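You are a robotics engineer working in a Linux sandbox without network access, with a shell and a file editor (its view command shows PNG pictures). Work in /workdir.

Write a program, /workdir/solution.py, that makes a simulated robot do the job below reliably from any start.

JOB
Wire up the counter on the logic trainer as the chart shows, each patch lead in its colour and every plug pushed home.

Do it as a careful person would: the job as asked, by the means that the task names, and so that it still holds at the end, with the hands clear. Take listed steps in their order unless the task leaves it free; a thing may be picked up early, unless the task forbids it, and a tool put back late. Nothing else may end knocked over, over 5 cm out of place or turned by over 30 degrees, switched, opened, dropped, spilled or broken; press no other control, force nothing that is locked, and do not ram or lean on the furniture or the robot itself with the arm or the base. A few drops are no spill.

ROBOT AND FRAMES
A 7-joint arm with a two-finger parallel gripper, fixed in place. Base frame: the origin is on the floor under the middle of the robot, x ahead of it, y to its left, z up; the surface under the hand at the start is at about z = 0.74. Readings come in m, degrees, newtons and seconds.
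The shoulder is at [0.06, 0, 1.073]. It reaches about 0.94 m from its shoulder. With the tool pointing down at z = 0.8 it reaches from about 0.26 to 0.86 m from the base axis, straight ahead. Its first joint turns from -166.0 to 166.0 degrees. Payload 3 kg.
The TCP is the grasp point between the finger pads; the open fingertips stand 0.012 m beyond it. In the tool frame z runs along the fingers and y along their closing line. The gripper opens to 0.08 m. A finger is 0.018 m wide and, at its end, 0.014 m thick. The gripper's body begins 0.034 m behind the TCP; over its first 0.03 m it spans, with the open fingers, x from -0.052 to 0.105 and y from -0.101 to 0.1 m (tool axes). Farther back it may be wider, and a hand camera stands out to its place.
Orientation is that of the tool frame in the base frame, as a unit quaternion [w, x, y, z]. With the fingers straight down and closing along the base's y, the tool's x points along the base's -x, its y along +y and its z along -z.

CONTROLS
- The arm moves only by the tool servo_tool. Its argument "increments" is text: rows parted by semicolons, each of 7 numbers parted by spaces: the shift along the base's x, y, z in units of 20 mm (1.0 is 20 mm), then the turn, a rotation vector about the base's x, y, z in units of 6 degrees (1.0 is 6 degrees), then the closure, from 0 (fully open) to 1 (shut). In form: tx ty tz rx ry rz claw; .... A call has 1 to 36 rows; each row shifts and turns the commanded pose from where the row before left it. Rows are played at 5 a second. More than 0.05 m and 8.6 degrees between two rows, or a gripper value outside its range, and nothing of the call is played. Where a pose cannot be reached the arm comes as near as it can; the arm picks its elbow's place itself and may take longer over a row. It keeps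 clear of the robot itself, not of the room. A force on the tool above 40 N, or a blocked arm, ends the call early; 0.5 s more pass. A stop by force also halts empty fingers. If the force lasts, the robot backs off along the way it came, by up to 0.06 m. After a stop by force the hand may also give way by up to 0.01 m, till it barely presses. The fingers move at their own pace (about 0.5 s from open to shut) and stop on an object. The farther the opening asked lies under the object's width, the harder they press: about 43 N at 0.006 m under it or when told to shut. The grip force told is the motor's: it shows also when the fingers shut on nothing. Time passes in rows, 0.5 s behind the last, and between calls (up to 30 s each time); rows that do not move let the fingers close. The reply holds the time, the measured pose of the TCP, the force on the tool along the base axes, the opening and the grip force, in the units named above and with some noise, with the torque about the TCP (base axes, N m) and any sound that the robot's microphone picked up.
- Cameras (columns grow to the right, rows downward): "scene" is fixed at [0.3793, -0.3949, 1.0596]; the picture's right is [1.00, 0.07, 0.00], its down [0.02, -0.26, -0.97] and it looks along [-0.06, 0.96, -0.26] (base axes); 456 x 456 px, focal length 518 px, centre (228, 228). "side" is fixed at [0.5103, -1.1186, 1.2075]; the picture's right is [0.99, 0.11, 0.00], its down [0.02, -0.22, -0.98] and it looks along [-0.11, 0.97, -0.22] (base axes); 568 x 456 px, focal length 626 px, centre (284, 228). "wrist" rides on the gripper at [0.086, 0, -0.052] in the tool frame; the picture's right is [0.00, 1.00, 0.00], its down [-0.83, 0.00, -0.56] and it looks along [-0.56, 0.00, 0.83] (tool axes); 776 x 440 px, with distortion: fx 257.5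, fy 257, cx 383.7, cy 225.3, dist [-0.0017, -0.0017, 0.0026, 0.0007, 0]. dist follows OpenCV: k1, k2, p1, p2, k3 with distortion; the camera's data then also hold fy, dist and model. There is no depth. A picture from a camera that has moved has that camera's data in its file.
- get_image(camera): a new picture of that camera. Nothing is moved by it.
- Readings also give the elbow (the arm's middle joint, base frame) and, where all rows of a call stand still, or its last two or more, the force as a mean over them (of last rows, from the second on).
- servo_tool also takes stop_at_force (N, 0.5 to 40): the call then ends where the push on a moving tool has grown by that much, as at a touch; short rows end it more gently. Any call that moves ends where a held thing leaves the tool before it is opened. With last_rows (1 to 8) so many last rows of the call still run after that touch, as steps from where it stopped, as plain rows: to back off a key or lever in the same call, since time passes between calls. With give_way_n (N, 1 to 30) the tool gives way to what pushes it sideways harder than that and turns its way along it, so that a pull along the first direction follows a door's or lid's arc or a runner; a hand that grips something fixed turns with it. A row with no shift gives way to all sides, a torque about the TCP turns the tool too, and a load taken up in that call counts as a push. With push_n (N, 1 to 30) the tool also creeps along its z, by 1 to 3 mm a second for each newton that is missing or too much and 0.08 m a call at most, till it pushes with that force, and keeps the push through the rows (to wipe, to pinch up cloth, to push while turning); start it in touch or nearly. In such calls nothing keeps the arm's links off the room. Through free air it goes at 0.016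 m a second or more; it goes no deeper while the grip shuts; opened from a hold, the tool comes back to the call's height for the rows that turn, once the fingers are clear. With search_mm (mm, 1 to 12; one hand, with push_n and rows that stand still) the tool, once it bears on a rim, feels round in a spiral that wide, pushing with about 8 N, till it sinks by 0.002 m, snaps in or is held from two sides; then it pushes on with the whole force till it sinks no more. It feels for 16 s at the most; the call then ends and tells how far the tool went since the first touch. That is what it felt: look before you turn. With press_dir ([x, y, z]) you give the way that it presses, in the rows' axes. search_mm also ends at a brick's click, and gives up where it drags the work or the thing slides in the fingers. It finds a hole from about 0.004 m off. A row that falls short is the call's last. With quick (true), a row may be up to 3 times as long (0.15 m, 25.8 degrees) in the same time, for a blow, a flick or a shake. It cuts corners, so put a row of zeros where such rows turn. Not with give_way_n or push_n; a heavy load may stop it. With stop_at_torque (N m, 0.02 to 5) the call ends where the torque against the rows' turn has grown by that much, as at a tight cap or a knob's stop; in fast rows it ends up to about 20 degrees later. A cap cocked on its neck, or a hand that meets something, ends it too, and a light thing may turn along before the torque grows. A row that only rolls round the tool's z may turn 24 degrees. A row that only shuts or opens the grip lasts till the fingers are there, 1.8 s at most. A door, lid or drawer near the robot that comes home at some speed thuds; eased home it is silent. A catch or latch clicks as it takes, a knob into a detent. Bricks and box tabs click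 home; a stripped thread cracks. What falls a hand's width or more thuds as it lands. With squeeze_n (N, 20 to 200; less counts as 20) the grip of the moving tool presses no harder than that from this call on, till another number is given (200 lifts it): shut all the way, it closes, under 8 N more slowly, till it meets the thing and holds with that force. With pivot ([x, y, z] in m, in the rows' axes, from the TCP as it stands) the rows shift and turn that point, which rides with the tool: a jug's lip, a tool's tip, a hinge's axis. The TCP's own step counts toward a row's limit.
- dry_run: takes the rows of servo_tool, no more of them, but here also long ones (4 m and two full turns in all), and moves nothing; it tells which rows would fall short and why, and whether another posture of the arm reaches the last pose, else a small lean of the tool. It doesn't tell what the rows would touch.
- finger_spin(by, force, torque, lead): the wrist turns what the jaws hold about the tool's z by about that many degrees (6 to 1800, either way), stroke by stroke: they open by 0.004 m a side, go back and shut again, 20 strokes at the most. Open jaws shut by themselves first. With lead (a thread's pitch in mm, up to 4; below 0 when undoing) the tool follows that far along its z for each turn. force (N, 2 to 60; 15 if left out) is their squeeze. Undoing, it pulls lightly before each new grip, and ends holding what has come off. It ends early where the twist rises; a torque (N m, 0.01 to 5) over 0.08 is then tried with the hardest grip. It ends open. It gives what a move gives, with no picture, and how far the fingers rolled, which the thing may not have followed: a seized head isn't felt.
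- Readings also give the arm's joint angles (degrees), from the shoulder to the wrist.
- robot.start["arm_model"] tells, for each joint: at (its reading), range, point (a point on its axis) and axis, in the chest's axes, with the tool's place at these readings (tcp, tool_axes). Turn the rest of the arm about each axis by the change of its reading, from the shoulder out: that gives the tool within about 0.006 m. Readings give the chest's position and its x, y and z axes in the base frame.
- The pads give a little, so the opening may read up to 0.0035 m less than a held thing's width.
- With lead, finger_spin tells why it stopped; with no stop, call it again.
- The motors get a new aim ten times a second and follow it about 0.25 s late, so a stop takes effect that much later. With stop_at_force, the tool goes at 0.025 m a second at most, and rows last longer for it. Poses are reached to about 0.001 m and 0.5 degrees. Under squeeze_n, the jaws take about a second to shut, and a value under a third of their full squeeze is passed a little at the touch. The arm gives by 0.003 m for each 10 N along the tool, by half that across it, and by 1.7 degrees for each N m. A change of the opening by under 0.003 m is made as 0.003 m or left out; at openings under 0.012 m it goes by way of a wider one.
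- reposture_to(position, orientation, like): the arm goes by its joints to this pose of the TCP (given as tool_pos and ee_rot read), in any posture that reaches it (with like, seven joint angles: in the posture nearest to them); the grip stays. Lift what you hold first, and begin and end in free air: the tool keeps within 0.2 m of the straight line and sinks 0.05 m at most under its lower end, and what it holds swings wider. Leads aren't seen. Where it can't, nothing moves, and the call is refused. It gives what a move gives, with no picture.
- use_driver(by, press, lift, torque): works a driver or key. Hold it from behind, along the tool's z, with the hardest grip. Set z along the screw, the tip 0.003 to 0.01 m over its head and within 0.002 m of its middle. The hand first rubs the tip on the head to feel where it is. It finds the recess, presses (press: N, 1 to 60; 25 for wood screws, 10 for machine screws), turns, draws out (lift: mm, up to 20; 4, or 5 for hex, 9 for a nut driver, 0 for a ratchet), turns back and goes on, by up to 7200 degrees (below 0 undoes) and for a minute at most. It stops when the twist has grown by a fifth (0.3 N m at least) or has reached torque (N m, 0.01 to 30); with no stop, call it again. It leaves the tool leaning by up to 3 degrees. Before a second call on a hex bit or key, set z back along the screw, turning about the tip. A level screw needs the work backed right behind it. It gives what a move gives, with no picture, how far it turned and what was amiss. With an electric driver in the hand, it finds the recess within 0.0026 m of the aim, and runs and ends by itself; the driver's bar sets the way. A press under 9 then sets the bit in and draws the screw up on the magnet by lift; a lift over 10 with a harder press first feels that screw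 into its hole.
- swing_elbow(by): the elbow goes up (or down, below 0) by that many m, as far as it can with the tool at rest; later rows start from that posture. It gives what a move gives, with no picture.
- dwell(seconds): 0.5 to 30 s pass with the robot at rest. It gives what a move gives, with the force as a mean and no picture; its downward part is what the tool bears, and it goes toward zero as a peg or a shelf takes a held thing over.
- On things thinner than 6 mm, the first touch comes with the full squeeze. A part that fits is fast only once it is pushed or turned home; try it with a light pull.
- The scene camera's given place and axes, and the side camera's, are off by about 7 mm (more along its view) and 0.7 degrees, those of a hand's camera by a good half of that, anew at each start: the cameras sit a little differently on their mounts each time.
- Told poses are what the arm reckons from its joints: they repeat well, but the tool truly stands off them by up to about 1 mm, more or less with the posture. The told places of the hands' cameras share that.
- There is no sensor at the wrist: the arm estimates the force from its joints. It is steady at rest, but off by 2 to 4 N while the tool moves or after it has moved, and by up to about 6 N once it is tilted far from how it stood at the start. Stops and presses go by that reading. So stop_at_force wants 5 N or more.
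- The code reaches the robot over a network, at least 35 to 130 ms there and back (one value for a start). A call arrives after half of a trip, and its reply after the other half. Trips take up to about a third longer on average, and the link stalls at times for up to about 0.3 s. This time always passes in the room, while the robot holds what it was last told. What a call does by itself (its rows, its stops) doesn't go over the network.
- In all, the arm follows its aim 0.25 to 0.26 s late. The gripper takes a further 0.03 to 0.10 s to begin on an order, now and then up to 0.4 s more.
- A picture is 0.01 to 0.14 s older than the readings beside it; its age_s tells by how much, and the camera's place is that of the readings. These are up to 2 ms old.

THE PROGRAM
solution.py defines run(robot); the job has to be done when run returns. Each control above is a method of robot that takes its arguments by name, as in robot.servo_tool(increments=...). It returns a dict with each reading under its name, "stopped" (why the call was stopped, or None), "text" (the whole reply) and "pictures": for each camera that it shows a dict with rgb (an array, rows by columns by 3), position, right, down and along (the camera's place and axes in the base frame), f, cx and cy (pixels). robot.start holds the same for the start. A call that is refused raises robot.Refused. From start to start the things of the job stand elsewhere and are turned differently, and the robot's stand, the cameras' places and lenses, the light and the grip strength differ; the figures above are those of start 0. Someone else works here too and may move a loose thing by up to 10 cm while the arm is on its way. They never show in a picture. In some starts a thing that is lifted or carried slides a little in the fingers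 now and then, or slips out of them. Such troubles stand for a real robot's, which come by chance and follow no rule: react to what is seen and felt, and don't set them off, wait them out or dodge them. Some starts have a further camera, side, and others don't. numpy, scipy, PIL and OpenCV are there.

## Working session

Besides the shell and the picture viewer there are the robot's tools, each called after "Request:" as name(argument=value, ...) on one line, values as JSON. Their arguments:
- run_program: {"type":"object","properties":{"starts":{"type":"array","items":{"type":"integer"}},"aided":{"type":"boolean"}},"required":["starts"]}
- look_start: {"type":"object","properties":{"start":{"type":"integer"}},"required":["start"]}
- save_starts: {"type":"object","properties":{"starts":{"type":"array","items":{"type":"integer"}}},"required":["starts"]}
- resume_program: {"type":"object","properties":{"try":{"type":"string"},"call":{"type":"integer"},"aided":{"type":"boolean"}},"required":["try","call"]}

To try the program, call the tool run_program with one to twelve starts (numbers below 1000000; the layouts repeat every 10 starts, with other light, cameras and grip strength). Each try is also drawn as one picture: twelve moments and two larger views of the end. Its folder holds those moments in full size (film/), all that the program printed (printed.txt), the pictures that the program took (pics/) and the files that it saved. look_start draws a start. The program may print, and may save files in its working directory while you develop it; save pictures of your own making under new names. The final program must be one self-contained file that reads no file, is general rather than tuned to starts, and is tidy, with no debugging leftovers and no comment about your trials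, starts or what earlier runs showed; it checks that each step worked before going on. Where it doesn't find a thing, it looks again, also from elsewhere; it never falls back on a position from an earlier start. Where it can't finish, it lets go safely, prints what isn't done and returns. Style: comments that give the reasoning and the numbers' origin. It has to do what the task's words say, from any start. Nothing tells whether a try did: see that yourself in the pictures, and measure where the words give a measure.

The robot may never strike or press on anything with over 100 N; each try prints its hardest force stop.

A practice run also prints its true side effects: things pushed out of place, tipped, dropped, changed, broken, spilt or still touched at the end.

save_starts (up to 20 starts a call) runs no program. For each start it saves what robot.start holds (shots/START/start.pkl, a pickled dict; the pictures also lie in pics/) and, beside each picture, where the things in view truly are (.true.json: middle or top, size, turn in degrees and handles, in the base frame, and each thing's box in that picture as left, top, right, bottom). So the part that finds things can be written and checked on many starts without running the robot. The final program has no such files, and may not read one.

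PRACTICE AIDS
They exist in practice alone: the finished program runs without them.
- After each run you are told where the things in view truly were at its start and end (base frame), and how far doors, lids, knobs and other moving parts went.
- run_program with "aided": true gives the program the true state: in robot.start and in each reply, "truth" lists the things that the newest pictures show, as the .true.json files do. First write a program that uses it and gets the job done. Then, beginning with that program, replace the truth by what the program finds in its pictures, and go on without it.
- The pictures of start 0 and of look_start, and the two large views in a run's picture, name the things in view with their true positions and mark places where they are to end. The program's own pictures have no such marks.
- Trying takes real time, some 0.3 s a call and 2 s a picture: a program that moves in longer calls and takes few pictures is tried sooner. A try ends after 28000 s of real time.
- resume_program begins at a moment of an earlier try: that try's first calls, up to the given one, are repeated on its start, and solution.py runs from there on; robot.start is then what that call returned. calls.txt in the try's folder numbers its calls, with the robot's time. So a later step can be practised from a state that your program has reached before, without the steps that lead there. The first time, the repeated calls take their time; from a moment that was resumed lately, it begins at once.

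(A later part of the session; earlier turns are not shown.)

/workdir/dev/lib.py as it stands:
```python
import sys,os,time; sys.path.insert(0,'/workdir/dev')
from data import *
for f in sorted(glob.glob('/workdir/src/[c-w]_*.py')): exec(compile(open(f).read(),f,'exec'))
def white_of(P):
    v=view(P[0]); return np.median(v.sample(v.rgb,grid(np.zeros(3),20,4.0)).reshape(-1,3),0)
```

```bash
cd /workdir; cat src/e_bench.py src/x_dbg.py; cat dev/t25.py; cat dev/x3.py; cat dev/harness.py; ls dev; nproc
```

```text
def hand_points(opening):
    """Points on the parts of the hand that come near things, in the tool's frame. The sizes are
    those given for the gripper; the camera is a 36 mm cube on a stalk."""
    def box(xs, ys, zs):
        return np.stack(np.meshgrid(*(np.linspace(a, b, int(abs(b - a) / 8) + 2) for a, b in (xs, ys, zs))), -1).reshape(-1, 3)

    half = opening / 2
    finger = np.vstack([box((-9, 9), (half, half + 14), (-12, 12)), box((-9, 9), (half + 5, half + 20), (-34, -20))])
    rest = np.vstack([box((-25, 25), (-100, 100), (-34, -42)), box((-52, -25), (-15, 15), (-45, -60)),
                      box((25, 70), (-10, 10), (-45, -53)), box((70, 106), (-18, 18), (-39, -75))])
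    return np.vstack([finger, finger * [1, -1, 1]]), rest


def ink(view):
    """How much darker each pixel is than its surroundings: the print on the panel stands out."""
    grey = cv2.cvtColor(view.rgb, cv2.COLOR_RGB2GRAY)
    return np.clip(np.log((cv2.medianBlur(grey, 21) + 6.0) / (grey + 6.0)), 0, 0.5).astype(np.float32)


class Bench:
    """What is known of the trainer and its surroundings, and the looks that keep it up to date."""

    def __init__(self, arm):
        self.arm = arm
        self.mount, pictures = find_trainer(arm)
        self.filled = {}        # socket: colour of the plug that is home in it
        views = [View(picture, arm.frame, self.mount) for picture in pictures]
        self.white = np.median(views[0].sample(views[0].rgb, grid(np.zeros(3), 20, 4.0)).reshape(-1, 3), 0)
        self.edges = {name: self.find_edge(views[0], level(outward), near, span) for name, outward, near, span in
                      (('chart', 90, 105, 120), ('wall', 180, 250, 170), ('front', -90, 110, 300))}
        # The panel's print, taken while no lead covers it, later tells whether the trainer has slid.
        self.spots = grid(np.zeros(3), 136, 1.0)[55:-55]
        seen = np.array([in_sight(view, self.spots) for view in views])
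        self.print = (seen * [view.sample(ink(view), self.spots) for view in views]).sum(0) / np.maximum(seen.sum(0), 1)

    def find_edge(self, view, outward, near, span):
        """The line where the green mat ends in one direction, as a point and a normal in the base frame."""
        across = np.cross(UP, outward)
        offsets, depths = np.arange(-span, span, 4.0), np.arange(near, near + 400.0)
        points = TABLE * UP + np.multiply.outer(depths, outward)[:, None] + np.multiply.outer(offsets, across)
        green = shades(view.rgb, self.white)[..., :2] @ np.float32(unit(np.array(TINTS['green'])))
        # The mat is green by 0.21. A stretch of 25 mm without it is more than a lead lying there.
        mat = view.sample(green, points) > 0.1
        beyond = np.lib.stride_tricks.sliding_window_view(mat, 25, axis=0).sum(-1) == 0
        slope, depth, _, _ = theilslopes(depths[beyond.argmax(0)], offsets, method='joint')
        frame = self.arm.frame
        return frame.to_base(depth * outward), frame.axes @ unit(outward - slope * across)

    def inside(self, edge, points):
        """How far points lie on the mat's side of an edge."""
        point, normal = self.edges[edge]
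        return (point - self.arm.frame.to_base(points)) @ normal

    def keep_off(self, points, **margins):
        """Points moved until they are inside the named edges by these margins."""
        for edge, margin in margins.items():
            lack = np.maximum(margin - self.inside(edge, points), 0)
            points = points - np.multiply.outer(lack, self.edges[edge][1] @ self.arm.frame.axes)
        return points

    def clearance(self, points):
        """Least distance of points from the case, the room's wall, the chart, the button and the plugs in place."""
        x, y, z = points.T
        beyond = np.abs(points - TABLE * UP) - np.r_[HALF, -TABLE]
        # The chart leans back by 20 degrees; 8 mm allow for the error of an edge.
        gaps = [np.linalg.norm(np.maximum(beyond, 0), axis=1) + np.minimum(beyond.max(1), 0),
                self.inside('wall', points) - 8,
                np.maximum((self.inside('chart', points) - 8) * 0.94 + (z - TABLE) * 0.34, np.abs(x) - 330)]
        for foot, height in [(BUTTON, 6)] + [(SOCKETS[name], TOP + 4) for name in self.filled]:
            gaps.append(np.hypot(np.hypot(x - foot[0], y - foot[1]), np.maximum(z - height, 0)) - BARREL)
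        return np.min(gaps)

    def room(self, place, axes, opening):
        """The hand's least clearance as it comes down to a pose; the fingers may go 2 mm nearer."""
        fingers, rest = (place + points @ axes.T for points in hand_points(opening))
        if rest[:, 2].min() < TABLE + 3:
            return 0.0
        return min(min(self.clearance(fingers + up * UP) + 2, self.clearance(rest + up * UP)) for up in (0, 15, 35))

    def match(self, picture, frame):
        """Fits the print to a picture, starting from a frame: (fit, the better frame, how far off it was)."""
        view = View(picture, frame, self.mount)
        seen = in_sight(view, self.spots)
        if seen.mean() < 0.12:
            return None, frame, 0.0
        dark = ink(view)
        printed = seen & (self.print > 0.08)
        some = np.linspace(0, printed.sum() - 1, 1200).astype(int)
        spots, weights = self.spots[printed][some], self.print[printed][some]
        middle = spots.mean(0)

        def score(x, spread):
            angle, arms = np.radians(x[:, 2])[:, None, None], spots - middle
            moved = middle + arms * np.cos(angle) + np.cross(UP, arms) * np.sin(angle) + x[:, None] * [1, 1, 0]
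            return view.sample(cv2.GaussianBlur(dark, (0, 0), (spread - 1) ** 2 + 0.5), moved) @ weights / (weights @ weights)

        x, fit = search(score, [0, 0, 0], [2.5, 2.5, 1.0], 9, 120)
        yaw = x[2] if abs(x[2]) > 0.6 else 0.0      # less is within the error of one view
        origin = middle + x * [1, 1, 0] - turn(UP * yaw) @ middle
        return fit, Frame(frame.to_base(origin), frame.yaw + yaw), np.hypot(*x[:2]) + 3 * abs(yaw)

    def search_widely(self, picture):
        """A rough frame for a trainer that has moved by up to 130 mm and 45 degrees."""
        frame = self.arm.frame
        view = View(picture, frame, self.mount)
        points = grid(np.zeros(3), 145, 2.0)
        plan = view.sample(cv2.GaussianBlur(ink(view), (0, 0), 1.5), points)
        plan = (plan - cv2.blur(plan, (9, 9))) * in_sight(view, points)
        pattern = np.pad(cv2.blur(np.float32(self.print), (3, 3))[::2, ::2], ((40, 39), (12, 12)))
        best = (0.0, frame)
        for yaw in np.arange(-45, 45.1, 1.5):
            turned = cv2.warpAffine(pattern, cv2.getRotationMatrix2D((80, 80.5), -yaw, 1), (161, 161))
            _, score, _, (column, row) = cv2.minMaxLoc(cv2.matchTemplate(np.float32(plan), turned, cv2.TM_CCORR))
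            if score > best[0]:
                best = (score, Frame(frame.to_base(2.0 * np.array([column - 65, row - 65, 0])), frame.yaw + yaw))
        return best[1]

    def look(self, tolerance=3.0):
        """Takes a picture, and moves the frame along if the trainer is off by more than tolerance mm."""
        picture = self.arm.picture()
        fit, frame, off = self.match(picture, self.arm.frame)
        if fit is not None and fit < 0.5:       # a true match fits by 0.55 to 1.1, a false one by under 0.35
            (fit, frame, _), off = self.match(picture, self.search_widely(picture)), np.inf
        if fit is not None and fit > 0.5 and off > tolerance:
            log('## trainer slid' if off > 3 else '   track', self.arm.frame.from_base(frame.origin), frame.yaw - self.arm.frame.yaw, fit)  #D
            self.arm.frame = frame
        elif fit is not None and fit <= 0.5: log('## lost', fit)  #D
        return picture

    def view(self, picture):
        return View(picture, self.arm.frame, self.mount)

import time, pickle
_log=open('log.txt','w',buffering=1)
def log(*a): _log.write(' '.join(str(np.round(x,1).tolist() if isinstance(x,np.ndarray) else (round(float(x),2) if isinstance(x,(float,np.floating)) else x)) for x in a)+'\n')
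_SKIP=('text','truth','pictures','time_s','tool_pos','ee_rot','ft_force','torque','width','grasp_force','joint angles','elbow','chest position','chest axes',"joints allow a turn about the tool's z of",'mean force','stops so far')
class Spy:
    def __init__(s,r): s.r=r; s.start=r.start; s.Refused=r.Refused; s.arm=None; s.tag=('',''); s.truth=[]; s.n=0; s.pics=[]; s.t0=time.time()
    def __getattr__(s,name):
        f=getattr(s.r,name)
        def call(**kw):
            s.n+=1; o=f(**kw); s.truth=o.get('truth',s.truth)
            if name=='get_image' and s.arm:
                p=o['pictures'][kw['camera']]
                s.pics.append(dict(n=s.n,tag=s.tag,cam=kw['camera'],position=list(p['position']),truth=[t for t in o.get('truth',[]) if 'plug' in t['name']],frame=(s.arm.frame.origin,s.arm.frame.yaw),place=s.arm.place,axes=s.arm.axes,width=s.arm.width))
                pickle.dump(s.pics,open('pics.pkl','wb'))
            if 'tool_pos' in o and s.arm:
                old=s.arm.reading,s.arm.pose,s.arm.heard; s.arm.note(o); sd,tl=side_and_tilt(s.arm.axes)
                log(' ',s.n,name[:4],o['time_s'],s.arm.place,round(sd),round(np.linalg.norm(tl)),'F',s.arm.force,'w',s.arm.width,'q',np.round(o['joint angles']).astype(int).tolist(),f'{time.time()-s.t0:.0f}s',{k:v for k,v in kw.items() if k not in('increments','position','orientation','like')} or '',{k:str(v)[:150] for k,v in o.items() if k not in _SKIP and v} or '')
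                s.arm.reading,s.arm.pose,s.arm.heard=old
            return o
        return call
def true_plugs(arm,col):
    out=[]
    for t in arm.robot.truth:
        if t['name']==col+' patch plug':
            y,ti=np.radians(t['yaw']),np.radians(t.get('tilt',0))
            out.append((arm.frame.from_base(np.array(t['centre'])*1000),np.array([np.sin(y)*np.sin(ti),-np.cos(y)*np.sin(ti),-np.cos(ti)])@arm.frame.axes))
    return out
def inhand(a,col,tag=''):
    ps=true_plugs(a,col)
    if not ps: log('##',tag,'not seen'); return
    c,d=min(ps,key=lambda q:np.linalg.norm(q[0]-a.place))
    cl=a.axes.T@(c-a.place); dl=a.axes.T@d
    log('##',tag,'c',cl,'tilt',round(np.degrees(np.arccos(np.clip(dl[2],-1,1)))),'|',[(np.round(c).astype(int).tolist(),round(azimuth(d)),round(np.degrees(np.arcsin(-d[2])))) for c,d in ps])
    return cl,dl
def scene_(a,col,tag):
    a.robot.tag=(col,tag); a.robot.get_image(camera='scene'); inhand(a,col,tag)
import pickle,numpy as np
from scipy.ndimage import gaussian_filter1d as gf
O=pickle.load(open('/workdir/dev/strips.pkl','rb'))
S=np.arange(-2,14,.25); Y=np.arange(-5,5.1,.25)
def steps(strip):
    im=np.log(strip+8); im=np.dstack([2*(im[...,::2]-im[...,1:2]),im.mean(2)])
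    L=im[:,(Y<-2.9)&(Y>-4.1)].mean(1,keepdims=True); R=im[:,(Y>2.9)&(Y<4.1)].mean(1,keepdims=True)
    C=gf(im,1.5,axis=1)[:,np.abs(Y)<1.6]
    d=np.minimum(np.linalg.norm(C-L,axis=2),np.linalg.norm(C-R,axis=2)).mean(1)
    return d[S>=1]
def est(d):
    ref=np.median(d[:7]); noise=np.percentile(d,25)
    r=np.clip((d-noise)/max(ref-noise,.02),0,1)
    return np.cumsum(r-0.45)
res=[]
for t,r,c,n,s,m,cam in sorted(O,key=lambda o:-o[0]):
    k=est(steps(s[0])).argmax(); L=1+.25*(k+.5)
    k3=sum(est(steps(x)) for x in s).argmax(); L3=1+.25*(k3+.5)
    ang=np.arctan2(cam[0]-m[0]-5.8,m[2]+10-cam[2]); ts=np.radians(np.arange(-30,31.))
    ls=12.7*np.sin(ang+ts)+1.8-5.8*np.cos(ang+ts)
    res.append((t,r,n,np.interp(L,ls,np.degrees(ts)),np.interp(L3,ls,np.degrees(ts))))
for x in res:
    if x[0]>2.5 or abs(x[3])>4: print('t%.0f %s %d  one %.1f  three %.1f'%x)
print(np.percentile([x[3] for x in res if x[0]<2.5],[2,5,16,50,84,95,98]),np.percentile([x[4] for x in res if x[0]<2.5],[2,5,16,50,84,95,98]))
def run(robot):
    job=revive(robot,[('018_start42',590),('018_start40',622)]); arm=job.arm; b=job.bench
    for c,*ss in LEADS:
        for s in ss: b.filled[s]=c
    for s,side in (('OUT',-110),('CLEAR',-30),('SLOW',-115),('CLK',-65),('2',-45),('Q2',-55),('1',-45),('Q1',-60),('Q8',-120),('8',45),('Q4',-120),('4',45)):
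        c=b.filled[s]; log('## =====',c,s); axes=hand(side); arm.opening=18
        job.rise(150); arm.reposture(SOCKETS[s]+150*UP,axes)
        arm.move(SOCKETS[s]+70*UP,axes,100); job.tag(c,'over'); b.look(tolerance=0)
        arm.move(SOCKETS[s]+28*UP,axes,25,stop_at_force=7); job.tag(c,'down'); b.look()
        arm.grip(0,squeeze_n=200); log('## gripped',arm.width,arm.place,arm.force)
        h=len(arm.heard)
        for k in range(8):
            arm.shift(3*UP,15); log('## pull',k,arm.place[2],arm.force,arm.heard[h:],[np.round(p).tolist() for p,d in true_plugs(arm,c)][:0])
            if 'pop' in arm.heard[h:]: break
        job.tag(c,'pulled'); b.look(tolerance=0); inhand(arm,c,'pulled')
        if 'pop' in arm.heard[h:]:
            arm.play(STILL*12,push_n=29,give_way_n=3,press_dir=[0,0,-1]); log('## back',arm.heard[h:],arm.place[2]); job.ease_off()
        else: arm.shift(-24*UP,20)
        arm.grip(18); arm.shift(30*UP,50); arm.shift(90*UP,25,stop_at_force=6); log('## rose',arm.place[2],arm.force,arm.heard[h:])
        scene_(arm,c,'up')

import glob, json, re, os
def _load(png):
    c=json.load(open(png[:-4]+'.json')); c['rgb']=cv2.imread(png)[:,:,::-1].copy(); return c
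def revive(robot, runs):
    """Job rebuilt from the first of the earlier runs whose tool pose matches the resumed moment."""
    global find_trainer
    start=robot.dwell(seconds=0.5); start['pictures']=robot.get_image(camera='wrist')['pictures']
    robot=Spy(robot); robot.start=start; robot.truth=start.get('truth',[])
    for run,call in runs:
        run='/workdir/runs/'+run
        L=open(run+'/log.txt').read().split('\n')
        v=[float(x) for x in re.findall(r'-?\d+\.?\d*',[l for l in L if l.startswith('## frame')][0])]
        fr,m=Frame(v[:3],v[3]),np.array(v[4:10])/10
        P=pickle.load(open(run+'/pics.pkl','rb'))
        last=[p for p in P if p['n']<=call][-1]; now=Frame(*last['frame'])
        ln=[l for l in L if re.match(r'\s+\d+ (serv|repo)',l) and int(l.split()[0])<=call][-1]
        pl=np.array(eval(re.search(r'\[.*?\]',ln).group(0)))
        if np.linalg.norm(now.to_base(pl)-np.array(robot.start['tool_pos'])*1000)<4: break
    else: raise Exception('no run matches')
    fs=[f for f in sorted(glob.glob(run+'/pics/*.png'),key=lambda f:int(f.split('/')[-1].split('_')[0])) if not f.split('/')[-1].startswith('000')]
    def ft(arm):
        k=[p['tag'][1] for p in P].index('find'); arm.frame=fr; return m,[_load(f) for f in fs[k-5:k]]
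    find_trainer=ft
    job=Job(robot); job.arm.frame=now
    job.arm.opening=0 if job.arm.width<13 else job.arm.width
    log('## revived',run,call)
    return job
ba.py
base.py
cam.py
crop.py
data.py
e1.py
e2.py
e3.py
e4.py
e5.py
e6.py
e7.py
e8.py
exp.py
fake.py
flat.py
free.py
full.py
harness.py
ins.py
ins18.pkl
lay.py
lg.py
lib.py
m1.py
mont.py
plan.py
pn.py
sc.py
show.py
src_017
src_018
strips.pkl
t1.py
t10.py
t11.py
t12.py
t13.py
t14.py
t15.py
t16.py
t17.py
t18.py
t19.py
t2.py
t20.py
t21.py
t22.py
t23.py
t24.py
t25.py
t26.py
t3.py
t4.py
t5.py
t6.py
t7.py
t8.py
t9.py
x1.py
x2.py
x3.py
2
```

```bash
cd /workdir; for s in 40 41 42 43 44 45; do echo "== $s"; grep -E '^## (=====|TROUBLE|END|EMPTY|trainer|pinch|lost)' runs/018_start$s/log.txt | cut -c1-110 | tr '\n' ';' | sed 's/## //g; s/===== //g'; echo; done; cat dev/lg.py dev/flat.py
```

```text
== 40
green 4 0;trainer slid [0.1, 9.8, 0.0] 0.0 0.58;trainer slid [-0.5, -9.4, 0.0] 0.0 1.01;green Q4 1;blue 8 0;blue Q8 1;black aside 0;red Q1 0;red 1 1;yellow Q2 0;TROUBLE yellow the plug is not as it seemed;yellow 2 1;white CLK 0;white SLOW 1;black CLEAR 0;trainer slid [8.1, 14.7, 0.0] -6.23 0.8;trainer slid [-7.3, -16.2, 0.0] 6.0 0.82;TROUBLE black the plug is not as it seemed;black OUT 1;END 12;
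== 41
green 4 0;green Q4 1;blue 8 0;blue Q8 1;black aside 0;red Q1 0;trainer slid [-8.1, -24.1, 0.0] 10.5 0.78;TROUBLE red Q1 the plug does not go home;red Q1 1;red 1 2;TROUBLE red the plug lies too near to something;TROUBLE red the plug lies too near to something;pinch [-142.9, 29.5, 23.6] -95.2 18 55.0 3.23;TROUBLE red 1 the plug does not go home;red 1 3;TROUBLE red the plug is not as it seemed;TROUBLE red the plug is not as it seemed;pinch [-179.7, -53.4, -21.5] 165.56 18 25.0 2.04;TROUBLE red something lies under the fingers;TROUBLE red something lies under the fingers;pinch [-169.4, -72.2, -21.5] -170.32 18 30.0 2.19;TROUBLE red something lies under the fingers;yellow Q2 0;yellow 2 1;white CLK 0;white SLOW 1;TROUBLE white the barrel is not between the fingers;black CLEAR 0;TROUBLE black the plug lies too near to something;TROUBLE black the plug lies too near to something;pinch [-147.4, -118.3, -11.8] 10.04 18 25.0 2.22;TROUBLE black the cord is not between the fingers;black OUT 1;END 12;
== 42
green 4 0;green Q4 1;blue 8 0;blue Q8 1;black aside 0;red Q1 0;lost 0.42;lost 0.41;red 1 1;yellow Q2 0;yellow 2 1;white CLK 0;white SLOW 1;black CLEAR 0;black OUT 1;END 12;
== 43
green 4 0;green Q4 1;blue 8 0;trainer slid [6.8, 13.6, 0.0] -1.77 0.63;TROUBLE blue the plug lies too near to something;trainer slid [-6.2, -13.7, 0.0] 1.76 0.79;TROUBLE blue the plug lies too near to something;pinch [36.1, -177.9, -21.5] 159.62 18 20.0 1.98;blue Q8 1;black aside 0;red Q1 0;red 1 1;TROUBLE red no loose plug is found;TROUBLE red no loose plug is found;pinch [-66.5, 35.6, 28.2] -145.3 18 185.0 7.06;TROUBLE red the plug lies too near to something;TROUBLE red the plug lies too near to something;pinch [-199.8, 60.5, -21.5] -64.47 18 15.0 2.95;lost 0.47;lost 0.48;yellow Q2 0;yellow 2 1;TROUBLE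 yellow the plug is not as it seemed;TROUBLE yellow the plug is not as it seemed;pinch [-81.4, -6.0, 42.2] -140.84 18 90.0 3.54;trainer slid [-47.8, 6.8, 0.0] 6.0 0.84;TROUBLE yellow the plug lies too near to something;TROUBLE yellow the plug lies too near to something;pinch [-124.5, -19.6, 18.9] 130.72 18 105.0 5.48;TROUBLE yellow the plug is not as it seemed;TROUBLE yellow the plug lies too near to something;pinch [-132.2, 5.2, 19.6] 113.12 18 35.0 3.0;trainer slid [-26.2, -0.1, 0.0] 0.91 0.84;TROUBLE yellow the plug lies too near to something;white CLK 0;white SLOW 1;black CLEAR 0;black OUT 1;yellow 2 0;TROUBLE yellow the plug lies too near to something;TROUBLE yellow the plug lies too near to something;pinch [-100.6, -13.9, 15.3] -149.15 18 100.0 6.37;trainer slid [-6.9, 9.8, 0.0] -4.69 0.83;TROUBLE yellow the plug is not as it seemed;TROUBLE yellow the plug is not as it seemed;pinch [-116.1, -1.2, 24.0] 77.95 18 90.0 4.4;TROUBLE yellow the plug is not as it seemed;TROUBLE yellow the plug is not as it seemed;pinch [-122.1, 21.9, 47.6] 96.67 18 100.0 5.06;TROUBLE yellow the plug is not as it seemed;EMPTY Q2;END 10;
== 44
green 4 0;trainer slid [1.4, 9.0, 0.0] -1.48 0.56;trainer slid [-1.5, -8.8, 0.0] 1.48 0.91;green Q4 1;TROUBLE green Q4 the plug does not go home;green Q4 2;TROUBLE green Q4 the barrel is not between the fingers;green Q4 3;TROUBLE green the plug is not as it seemed;TROUBLE green the plug is not as it seemed;pinch [3.7, -144.4, -12.8] 116.65 18 100.0 4.07;TROUBLE green the cord is not between the fingers;TROUBLE green the plug is not as it seemed;pinch [2.5, -140.0, -21.5] 115.55 18 85.0 4.48;TROUBLE green something lies under the fingers;TROUBLE green no loose plug is found;pinch [3.2, -143.7, -21.5] 117.88 18 90.0 4.38;TROUBLE green something lies under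 the fingers;blue 8 0;blue Q8 1;black aside 0;red Q1 0;red 1 1;yellow Q2 0;trainer slid [15.4, 7.8, 0.0] 4.64 0.86;yellow 2 1;white CLK 0;white SLOW 1;black CLEAR 0;black OUT 1;TROUBLE black OUT the barrel is not between the fingers;black OUT 2;TROUBLE black something lies under the fingers;TROUBLE black something lies under the fingers;pinch [-165.9, -39.5, -18.7] 101.35 18 110.0 8.74;TROUBLE black something lies under the fingers;TROUBLE black something lies under the fingers;pinch [-91.2, -30.3, 27.1] -149.05 18 210.0 8.86;TROUBLE black the plug is not as it seemed;TROUBLE black the plug is not as it seemed;pinch [-97.4, -34.2, 41.7] -139.95 18 160.0 6.17;TROUBLE black no loose plug is found;green Q4 0;TROUBLE green no loose plug is found;TROUBLE green no loose plug is found;TROUBLE green no free stretch of its cord is seen;TROUBLE green no loose plug is found;TROUBLE green no free stretch of its cord is seen;TROUBLE green no loose plug is found;pinch [-3.7, -127.2, 10.2] -123.39 18 15.0 1.66;trainer slid [-30.3, -37.6, 0.0] -19.5 0.85;TROUBLE green the plug lies too near to something;black OUT 0;TROUBLE black the plug is not as it seemed;TROUBLE black the plug is not as it seemed;pinch [-118.0, -18.6, 46.3] -131.55 18 155.0 6.21;TROUBLE black no loose plug is found;TROUBLE black no loose plug is found;pinch [-126.9, 27.0, 16.8] 81.62 18 50.0 3.94;EMPTY OUT;black OUT 1;TROUBLE black the plug is not as it seemed;TROUBLE black the plug lies too near to something;pinch [-112.0, -12.5, 33.5] -146.85 18 175.0 7.51;TROUBLE black the plug lies too near to something;TROUBLE black the plug lies too near to something;pinch [-112.3, -8.3, 33.7] -141.65 18 165.0 6.63;TROUBLE black the plug lies too near to something;TROUBLE black the plug lies too near to something;pinch [-113.7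, -2.2, 37.6] -143.76 18 95.0 4.56;trainer slid [-41.9, 14.8, 0.0] -9.0 0.8;TROUBLE black the plug lies too near to something;END 10;
== 45
green 4 0;green Q4 1;blue 8 0;TROUBLE blue 8 the plug does not go home;blue 8 1;blue Q8 2;black aside 0;red Q1 0;red 1 1;yellow Q2 0;trainer slid [18.7, 10.2, 0.0] 6.0 0.84;lost 0.3;yellow 2 1;TROUBLE yellow 2 the plug does not go home;yellow 2 2;white CLK 0;trainer slid [-2.3, 9.3, 0.0] 0.0 0.82;trainer slid [-4.4, 0.7, 0.0] 4.9 0.7;TROUBLE white the plug is not as it seemed;trainer slid [4.9, -10.1, 0.0] -4.87 0.84;trainer slid [-4.4, 14.5, 0.0] 3.84 0.73;TROUBLE white the plug is not as it seemed;trainer slid [5.0, -2.8, 0.0] 1.54 0.53;trainer slid [-1.2, -11.3, 0.0] -5.45 0.85;trainer slid [-1.9, 8.4, 0.0] 0.0 0.76;trainer slid [2.4, -9.2, 0.0] 0.0 0.8;pinch [278.1, -170.9, -21.5] -135.92 18 40.0 1.61;white SLOW 1;TROUBLE white the plug is not as it seemed;TROUBLE white the plug lies too near to something;pinch [-34.3, 65.5, 75.2] 37.0 18 210.0 9.63;TROUBLE white the plug lies too near to something;TROUBLE white the plug is not as it seemed;TROUBLE white no free stretch of its cord is seen;TROUBLE white the plug lies too near to something;TROUBLE white no free stretch of its cord is seen;black CLEAR 0;trainer slid [2.6, 9.3, 0.0] -1.56 0.79;trainer slid [-2.1, -9.4, 0.0] 1.52 1.0;black OUT 1;TROUBLE black something lies under the fingers;trainer slid [-0.2, 5.9, 0.0] -2.22 0.63;TROUBLE black OUT the plug does not go home;black OUT 2;white SLOW 0;TROUBLE white something lies under the fingers;TROUBLE white something lies under the fingers;trainer slid [2.1, -3.0, 0.0] 0.0 0.75;TROUBLE white no free stretch of its cord is seen;trainer slid [-2.9, 2.9, 0.0] 0.0 0.85;TROUBLE white the plug is not as it seemed;pinch [409.6, 5.7, -17.3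] -3.89 18 25.0 1.17;TROUBLE white something lies under the fingers;TROUBLE white something lies under the fingers;pinch [370.7, -23.0, -14.6] -90.04 18 15.0 0.8;TROUBLE white something lies under the fingers;END 11;
import re,sys
# lg.py run from_pattern [count] : compact log
r=sys.argv[1]; pat=sys.argv[2] if len(sys.argv)>2 else ''; n=int(sys.argv[3]) if len(sys.argv)>3 else 60; moves=len(sys.argv)>4
on=False
for l in open(f'/workdir/runs/{r}/log.txt'):
    if not on and re.search(pat,l): on=True
    if not on: continue
    ismove=re.match(r'\s+\d+ (serv|repo)',l)
    if ismove and not moves: continue
    if l.startswith('   track'): continue
    l=re.sub(r" q \[.*?\] \d+s","",l); l=re.sub(r"'press_dir': \[0, 0, -1\]|'give_way_n': 2, ","",l); l=l.replace(', ',',').replace('.0,',',').replace('.0]',']')
    print(l[:200].rstrip()); n-=1
    if n<=0: break
import re,sys,glob
for f in sorted(glob.glob(f'/workdir/runs/{sys.argv[1]}*/log.txt')):
    L=[l.strip().replace(', ',',') for l in open(f)]; run=f.split('/')[-2]
    for i,l in enumerate(L):
        if l.startswith('## ====='): cur=l[9:]
        if l.startswith('flat '):
            mv=[x for x in L[i-8:i] if re.match(r'\d+ serv',x)]
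            k=[j for j,x in enumerate(mv) if 'stop_at_force' in x][-1]
            g=lambda x:re.search(r'(\[.*?\]).*?F (\[.*?\])',x).groups()
            t=re.search(r'c (\[.*?\]) tilt (\d+)',L[i+1])
            tr=[x for x in L[i-4:i] if 'track' in x or 'slid' in x]
            if t and (int(t[2])>int(sys.argv[2])): print(run[-2:],f'{cur:14s}',mv[k].split()[0],l.split()[-1],*g(mv[k-1]),'->',*g(mv[k]),'true',t[1],'t',t[2],tr[-1][6:] if tr else '')
```

```bash
cd /workdir; python3 dev/flat.py 018 3; cat dev/t24.py
```

```text
41 blue 8 0       137 90 [99.9,-96.1,15.4] [-1.8,0.6,1.0] -> [99.5,-90.6,16.0] [-1.2,0.4,0.1] true [-88.0,-202.7,101.0] t 72 [-0.0,-0.3,0.0] 0.0 0.88
41 red Q1 0       249 0 [-151.3,13.1,16.6] [-1.8,0.0,0.0] -> [-140.5,13.5,17.3] [-1.3,-1.3,-0.5] true [-6.1,-1.1,20.3] t 18 [-0.2,-0.2,0.0] 0.0 1.03
41 red 1 2        398 0 [-151.1,12.5,16.1] [-1.0,1.9,1.0] -> [-142.6,12.6,16.7] [-1.6,1.2,0.4] true [-3.1,-0.5,20.0] t 10 [-0.1,-0.2,0.0] 0.0 1.03
41 red 1 3        540 0 [-150.7,13.4,17.0] [-0.8,3.0,1.2] -> [-142.3,12.4,16.8] [-0.8,0.7,2.1] true [-2.7,-0.5,16.5] t 7 [0.1,-0.6,0.0] 0.0 1.05
42 white SLOW 1   468 0 [-151.0,13.5,15.2] [-0.9,-1.3,2.0] -> [-147.9,12.8,15.8] [-1.6,-1.8,1.1] true [-0.2,0.8,16.3] t 5 [-0.2,0.2,0.0] 0.0 0.87
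44 green Q4 1     89 90 [99.8,-96.6,16.3] [1.6,-0.8,-0.6] -> [99.5,-86.7,16.5] [1.6,-1.1,0.4] true [-2.2,-1.4,25.3] t 6 [0.1,0.0,0.0] 0.0 0.9
44 green Q4 2     143 90 [99.7,-96.1,15.7] [1.8,-0.0,-1.7] -> [98.7,-82.8,16.5] [1.8,-0.6,0.4] true [-8.5,-1.5,24.1] t 9 [0.2,-0.1,0.0] 0.0 0.91
44 black OUT 1    712 90 [-86.4,-95.7,16.9] [1.6,-2.7,1.3] -> [-85.8,-84.9,16.6] [2.8,-3.1,1.0] true [-5.9,-1.4,25.5] t 6 [0.0,0.0,0.0] 0.0 0.66
45 black OUT 1    842 90 [-85.3,-96.0,15.9] [-0.4,-0.8,-1.0] -> [-86.6,-80.7,15.3] [0.0,-1.0,-0.4] true [-3.4,-1.0,20.6] t 15 iner slid [-0.2,5.9,0.0] -2.22 0.63
import sys; sys.path.insert(0,'/workdir/dev')
from lib import *
D=pickle.load(open('/workdir/dev/ins18.pkl','rb'))
tilt=lambda t: -1 if t is None else np.degrees(np.arccos(min(1,t[1][2])))
out=[]
for dd in D:
    sh=[(view(q),q['place'],q['axes']) for q in dd['shots'][1:]]
    t=dd['tr'][1]; g=np.array([-3,0,20.]) if t is None else t[0]
    m=fit_nose(sh[:1],g,np.array([1.,0,0])); strips=[]
    for v,place,axes in sh:
        cam=(v.place-place)@axes; rim=m+[BARREL,0,FRONT]; ray=unit(rim-cam); lw=unit(UP-ray*ray[2])
        pts=rim+np.arange(-2,14,.25)[:,None,None]*lw+np.arange(-5,5.1,.25)[:,None]*[0,1,0]
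        strips.append(v.sample(v.rgb.astype(np.float32),place+pts@axes.T))
    out.append((tilt(t),dd['run'],dd['col'],dd['shots'][1]['n'],np.array(strips),m,cam))
pickle.dump(out,open('/workdir/dev/strips.pkl','wb'))
tiles=[]
for t,r,c,n,s,m,cam in sorted(out,key=lambda o:-o[0]):
    im=s[0][::-1,:,::-1]; im=np.clip(im*110/np.median(im),0,255).astype(np.uint8); im=cv2.resize(im,None,fx=2.5,fy=2.5,interpolation=cv2.INTER_CUBIC)
    cv2.putText(im,f'{r} {n} t{t:.0f}',(2,12),0,.4,(0,255,255),1); tiles.append(im)
cv2.imwrite('/workdir/view/out.png',np.vstack([np.hstack(tiles[i:i+15]) for i in range(0,75,15)]))
```

```bash
cd /workdir; cat dev/lib.py dev/data.py; for t in t20 t21 t22 t23 t26; do echo "--- $t"; head -30 dev/$t.py | cut -c1-220; done; cat dev/fake.py
```

```text
import sys,os,time; sys.path.insert(0,'/workdir/dev')
from data import *
for f in sorted(glob.glob('/workdir/src/[c-w]_*.py')): exec(compile(open(f).read(),f,'exec'))
def white_of(P):
    v=view(P[0]); return np.median(v.sample(v.rgb,grid(np.zeros(3),20,4.0)).reshape(-1,3),0)
import sys,glob,json,pickle,re; sys.path.insert(0,'/workdir/src')
from a_base import *
def load(png):
    c=json.load(open(png[:-4]+'.json')); c['rgb']=cv2.imread(png)[:,:,::-1].copy(); return c
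def calib(run):
    L=[l for l in open(run+'/log.txt') if l.startswith('## frame')][0]
    v=[float(x) for x in re.findall(r'-?\d+\.?\d*',L)]
    return Frame(v[:3],v[3]),np.array(v[4:10])/10
def dataset(run):
    fr,m=calib(run); P=pickle.load(open(run+'/pics.pkl','rb'))
    fs=[f for f in sorted(glob.glob(run+'/pics/*.png'),key=lambda f:int(f.split('/')[-1].split('_')[0])) if not f.split('/')[-1].startswith('000')]
    assert len(fs)==len(P),(len(fs),len(P))
    for p,f in zip(P,fs): p['file']=f; p['mount']=m; p['fr']=fr if p['n']<11 else Frame(*p['frame'])
    for p in P:
        if p['cam']=='wrist':
            v=View(json.load(open(p['file'][:-4]+'.json'))|{'rgb':None},p['fr']); a=np.radians(34.22)
            M=np.array([[0,1,0],[-np.cos(a),0,-np.sin(a)],[-np.sin(a),0,np.cos(a)]])
            p['axes']=v.axes.T@M; p['place']=v.place-p['axes']@[86.2,0,-51.6]
    return P
def view(p,V=View): return V(load(p['file']),p['fr'],p['mount'] if p['cam']=='wrist' else np.zeros(6))
def truths(p,col=None):
    out=[]
    for t in p['truth']:
        if col is None or t['name'].startswith(col):
            y,ti=np.radians(t['yaw']),np.radians(t.get('tilt',0))
            out.append((t['name'].split()[0],p['fr'].from_base(np.array(t['centre'])*1000),np.array([np.sin(y)*np.sin(ti),-np.cos(y)*np.sin(ti),-np.cos(ti)])@p['fr'].axes))
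    return out
--- t20
import sys; sys.path.insert(0,'/workdir/dev')
from lib import *
F=[];E=[]
for s in range(30,40):
    P=dataset(f'/workdir/runs/017_start{s}')
    filled=set()
    for p in P:
        for c,m,a in truths(p):
            for n,q in SOCKETS.items():
                if np.linalg.norm(m-q-[0,0,11])<4: filled.add(n)
        if p['cam']!='wrist' or not 135<p['place'][2]<225 or p['n']<12: continue
        v=view(p)
        now={n for c,m,a in truths(p) for n,q in SOCKETS.items() if np.linalg.norm(m-q-[0,0,11])<4}
        for n,q in SOCKETS.items():
            if not in_sight(v,q[None])[0]: continue
            sc=ring_scores(v,q,8,.25).max()
            if n in now: F.append((sc,s,p['n'],n))
            elif n not in filled and n not in ('8','Q8'): E.append((sc,s,p['n'],n))
print(len(F),np.percentile([f[0] for f in F],[50,90,99,100]),sorted(F)[-12:])
print(len(E),np.percentile([f[0] for f in E],[1,5,10,25,50]))
--- t21
import sys; sys.path.insert(0,'/workdir/dev')
from lib import *
# dataset of insertions: shots + truth
out=[]
for run in sorted(glob.glob('/workdir/runs/018*')):
    P=dataset(run)
    for i,p in enumerate(P):
        if p['tag'][1]=='upright' and p['cam']=='wrist' and i+2<len(P) and P[i+1]['tag'][1]=='hover' and P[i+2]['tag'][1]=='touch':
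            sh=[P[i-1],p,P[i+1],P[i+2]]; col=p['tag'][0]; tr=[]
            for q in sh:
                t=truths(q,col)
                if t:
                    c,m,a=min(t,key=lambda t:np.linalg.norm(t[1]-q['place']))
                    tr.append(((m-q['place'])@q['axes'],a@q['axes']) if np.linalg.norm(m-q['place'])<40 else None)
                else: tr.append(None)
            out.append(dict(run=run[-2:],col=col,shots=sh,tr=tr,white=white_of([w for w in P if w['cam']=='wrist' and abs(w['place'][2]-280)<8 and abs(w['place'][0])<40])))
pickle.dump(out,open('/workdir/dev/ins18.pkl','wb')); print(len(out))
--- t22
import sys; sys.path.insert(0,'/workdir/dev')
from lib import *
D=pickle.load(open('/workdir/dev/ins18.pkl','rb'))
tilt=lambda t: -1 if t is None else np.degrees(np.arccos(min(1,t[1][2])))
sel=[d for d in D if tilt(d['tr'][1])>3.5]+[d for d in D if 0<=tilt(d['tr'][1])<2][::3]
tiles=[]
for d in sel[:24]:
    row=[]
    for q,t in list(zip(d['shots'],d['tr']))[1:]:
        v=view(q); x0,y0,w,h=362,255,44,56; S=4
        im=cv2.resize(v.rgb[y0:y0+h,x0:x0+w,::-1],None,fx=S,fy=S,interpolation=cv2.INTER_CUBIC)
        cv2.putText(im,f"{d['run']} {q['n']} t{tilt(t):.0f}",(3,14),0,.5,(0,255,255),1); row.append(im)
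    tiles.append(np.hstack(row+[np.zeros((h*S,6,3),np.uint8)]))
tiles=tiles[:18]
while len(tiles)%3: tiles.append(tiles[0]*0)
cv2.imwrite('/workdir/view/out.png',np.vstack([np.hstack(tiles[i:i+3]) for i in range(0,len(tiles),3)]))
--- t23
import sys; sys.path.insert(0,'/workdir/dev')
from lib import *
D=pickle.load(open('/workdir/dev/ins18.pkl','rb'))
tilt=lambda t: -1 if t is None else np.degrees(np.arccos(min(1,t[1][2])))
TS=np.arange(-24,24.1,1.)
def prof(v,place,axes,middle):
    a=np.radians(TS)[:,None]; ax=np.hstack([np.sin(a),0*a,np.cos(a)]); n=np.hstack([np.cos(a),0*a,-np.sin(a)])
    tips=middle+[BARREL,0,FRONT]-BARREL*n+(TIP-FRONT)*ax
    cam=(v.place-place)@axes
    # outline of the ball end
    ray=unit(tips-cam); lw=unit(ax-(ax*ray).sum(1,keepdims=True)*ray); end=tips-1.8*ax+1.8*lw
    im=np.log(cv2.GaussianBlur(v.rgb.astype(np.float32),(0,0),0.6)+8)
    im=np.dstack([im[...,::2]-im[...,1:2],im.mean(2)*0.5]).astype(np.float32)*2
    def d(off):
        pts=end[:,None]+off*lw[:,None]+np.array([-3.4,-1.1,0,1.1,3.4])[:,None]*[0,1,0]
        s=v.sample(im,place+pts@axes.T)
        return np.minimum(np.linalg.norm(s[:,1:4]-s[:,:1],axis=2),np.linalg.norm(s[:,1:4]-s[:,4:],axis=2)).mean(1)
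    f=lambda x: np.sqrt(x)
    return sum(f(d(-o))-f(d(o)) for o in (0.5,1.0,1.5))/3
rows=[]
for dd in D:
    sh=[(view(q),q['place'],q['axes']) for q in dd['shots'][1:]]
    t=dd['tr'][1]; g=np.array([-3,0,20.]) if t is None else t[0]
    m=fit_nose(sh,g,np.array([1.,0,0]))
    S=np.array([prof(*s,m) for s in sh])
    rows.append((tilt(t),dd['run'],dd['col'],dd['shots'][1]['n'],TS[S[0].argmax()],S[0].max(),TS[S.sum(0).argmax()],S.sum(0).max(),tilt(dd['tr'][2])))
for r in sorted(rows)[::-1]:
    if r[0]>2.5 or abs(r[4])>4 or abs(r[6])>4: print('%.0f %s %s %d | one %.0f %.2f | all %.0f %.2f | hover %.0f'%r)
g=[r for r in rows if r[0]<2.5]
for k in (4,6): print(np.percentile([r[k] for r in g],[5,16,50,84,95]))
--- t26
import sys; sys.path.insert(0,'/workdir/dev')
from lib import *
rows=[]
for run in sorted(glob.glob('/workdir/runs/01[78]*')):
    P=dataset(run)
    for i,p in enumerate(P):
        if p['tag'][1]=='open' and p['cam']=='wrist':
            name=min(SOCKETS,key=lambda n:np.linalg.norm(SOCKETS[n][:2]-p['place'][:2])); s=SOCKETS[name]
            t=[t for t in P[i]['truth'] if t['name'].startswith(p['tag'][0])]
            z=[x['centre'][2]*1000 for x in t if np.linalg.norm(p['fr'].from_base(np.array(x['centre'])*1000)[:2]-s[:2])<5]
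            v=view(p); r=locate_ring(view(P[i-3]),s,2.) if run.split('/')[-1][:3]=='018' else None
            hs=np.arange(7,17,.1); aside=np.arange(-1,1.1,.25)
            H,A=(x.ravel() for x in np.meshgrid(hs,aside))
            mid=s+np.outer(H,UP)+np.outer(A,p['axes'][:,1])
            ins,out,_,_=outline(v,NOSE,mid,np.tile(-UP,(len(H),1)),.9)
            im=cv2.GaussianBlur(v.rgb.astype(np.float32),(0,0),.8)
            sc=np.sqrt(np.linalg.norm(v.sample(im,ins)-v.sample(im,out),axis=2)).mean(1)
            rows.append((run[-2:],p['n'],p['tag'][0],name,round(z[0],1) if z else None,round(H[sc.argmax()],1),round(sc.max(),1)))
h=np.array([r[5] for r in rows]); print(len(h),np.percentile(h,[1,5,25,50,75,95,99]))
print(np.percentile([r[4] for r in rows if r[4]],[1,5,25,50,75,95,99]))
for r in rows:
    if r[5]>11.6 or r[5]<8.6 or (r[4] and r[4]>786.2): print(*r)
# dry test of the motion code with a stub robot: checks row limits and argument ranges
import sys,os; os.makedirs('/tmp/fk',exist_ok=True); os.chdir('/tmp/fk')
import numpy as np, json, glob, cv2
src=open('/workdir/solution.py').read(); exec(compile(src,'solution.py','exec'))
pic=json.load(open('/workdir/start0/pics/000_wrist.json')); pic['rgb']=cv2.imread('/workdir/start0/pics/000_wrist.png')[:,:,::-1].copy()
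class R:
    class Refused(Exception): pass
    def __init__(s):
        s.p=np.array([0.3612,0.3239,1.0817]); s.R=Rotation.from_quat([0,1,0,0]); s.t=0; s.w=.08; s.q7=47
        s.start=s.out(); s.start['pictures']={'wrist':pic}; s.off=(np.array(pic['position'])-s.p)@s.R.as_matrix(); s.M=np.array([pic['right'],pic['down'],pic['along']])@s.R.as_matrix()
    def out(s,**k):
        x,y,z,w=s.R.as_quat(); return dict(tool_pos=s.p.tolist(),ee_rot=[w,x,y,z],ft_force=[0,0,0],width=s.w,stopped=None,time_s=round(s.t,1),**{'joint angles':[0]*6+[s.q7]})|k
    def servo_tool(s,increments,**k):
        rows=np.array([[float(v) for v in r.split()] for r in increments.split(';')]); assert 1<=len(rows)<=36
        assert k.get('push_n',1)<=30
        for r in rows:
            assert np.linalg.norm(r[:3])<2.5 and np.linalg.norm(r[3:6])*6<8.6,r
            b=azimuth(s.p-[.06,0,0]); s.p=s.p+r[:3]*.02; s.R=Rotation.from_rotvec(r[3:6]*6,degrees=True)*s.R; s.w=max(.0108,.08*(1-r[6])); s.t+=.2
            s.q7+=wrap(azimuth(s.p-[.06,0,0])-b)-r[5]*6
        s.t+=.5
        if k.get('stop_at_force')==8 and abs(rows[:,2].sum())<.01: s.p-=rows[:,:3].sum(0)*.02*.45; return s.out(stopped='force')
        if k.get('stop_at_force')==7:
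            s.k=getattr(s,'k',0)+1; s.p[2]+=.008 if s.k%2 else .004; return s.out(stopped='force')
        if 'push_n' in k: s.p[2]-=.008
        return s.out(heard='snap') if 'push_n' in k else s.out()
    def reposture_to(s,position,orientation,like):
        s.p=np.array(position); w,x,y,z=orientation; s.R=Rotation.from_quat([x,y,z,w]); s.q7=like[6]; s.t+=4; return s.out()
    def get_image(s,camera):
        A=s.M@s.R.as_matrix().T
        return {'pictures':{camera:pic|dict(position=(s.p+s.R.as_matrix()@s.off).tolist(),right=A[0],down=A[1],along=A[2])}}
def find_trainer(arm):
    arm.frame=Frame([350,550,774],-48); return np.zeros(6),[pic]
Bench.look=lambda s,tolerance=3: s.arm.picture()
def find_plugs(views,likes,middle,reach): return [Plug(np.array([-100,-165,-28.]),level(-150),.9)]
fit_nose=lambda shots,guess,slide: guess
locate_ring=lambda *a: None
Bench.find_edge=lambda s,v,o,n,sp:(s.arm.frame.to_base(o*(n+150 if o[1]>=0 else 230)),s.arm.frame.axes@o)
Scene.clutter=lambda s,c,m: np.zeros((0,3))
run(R())
```

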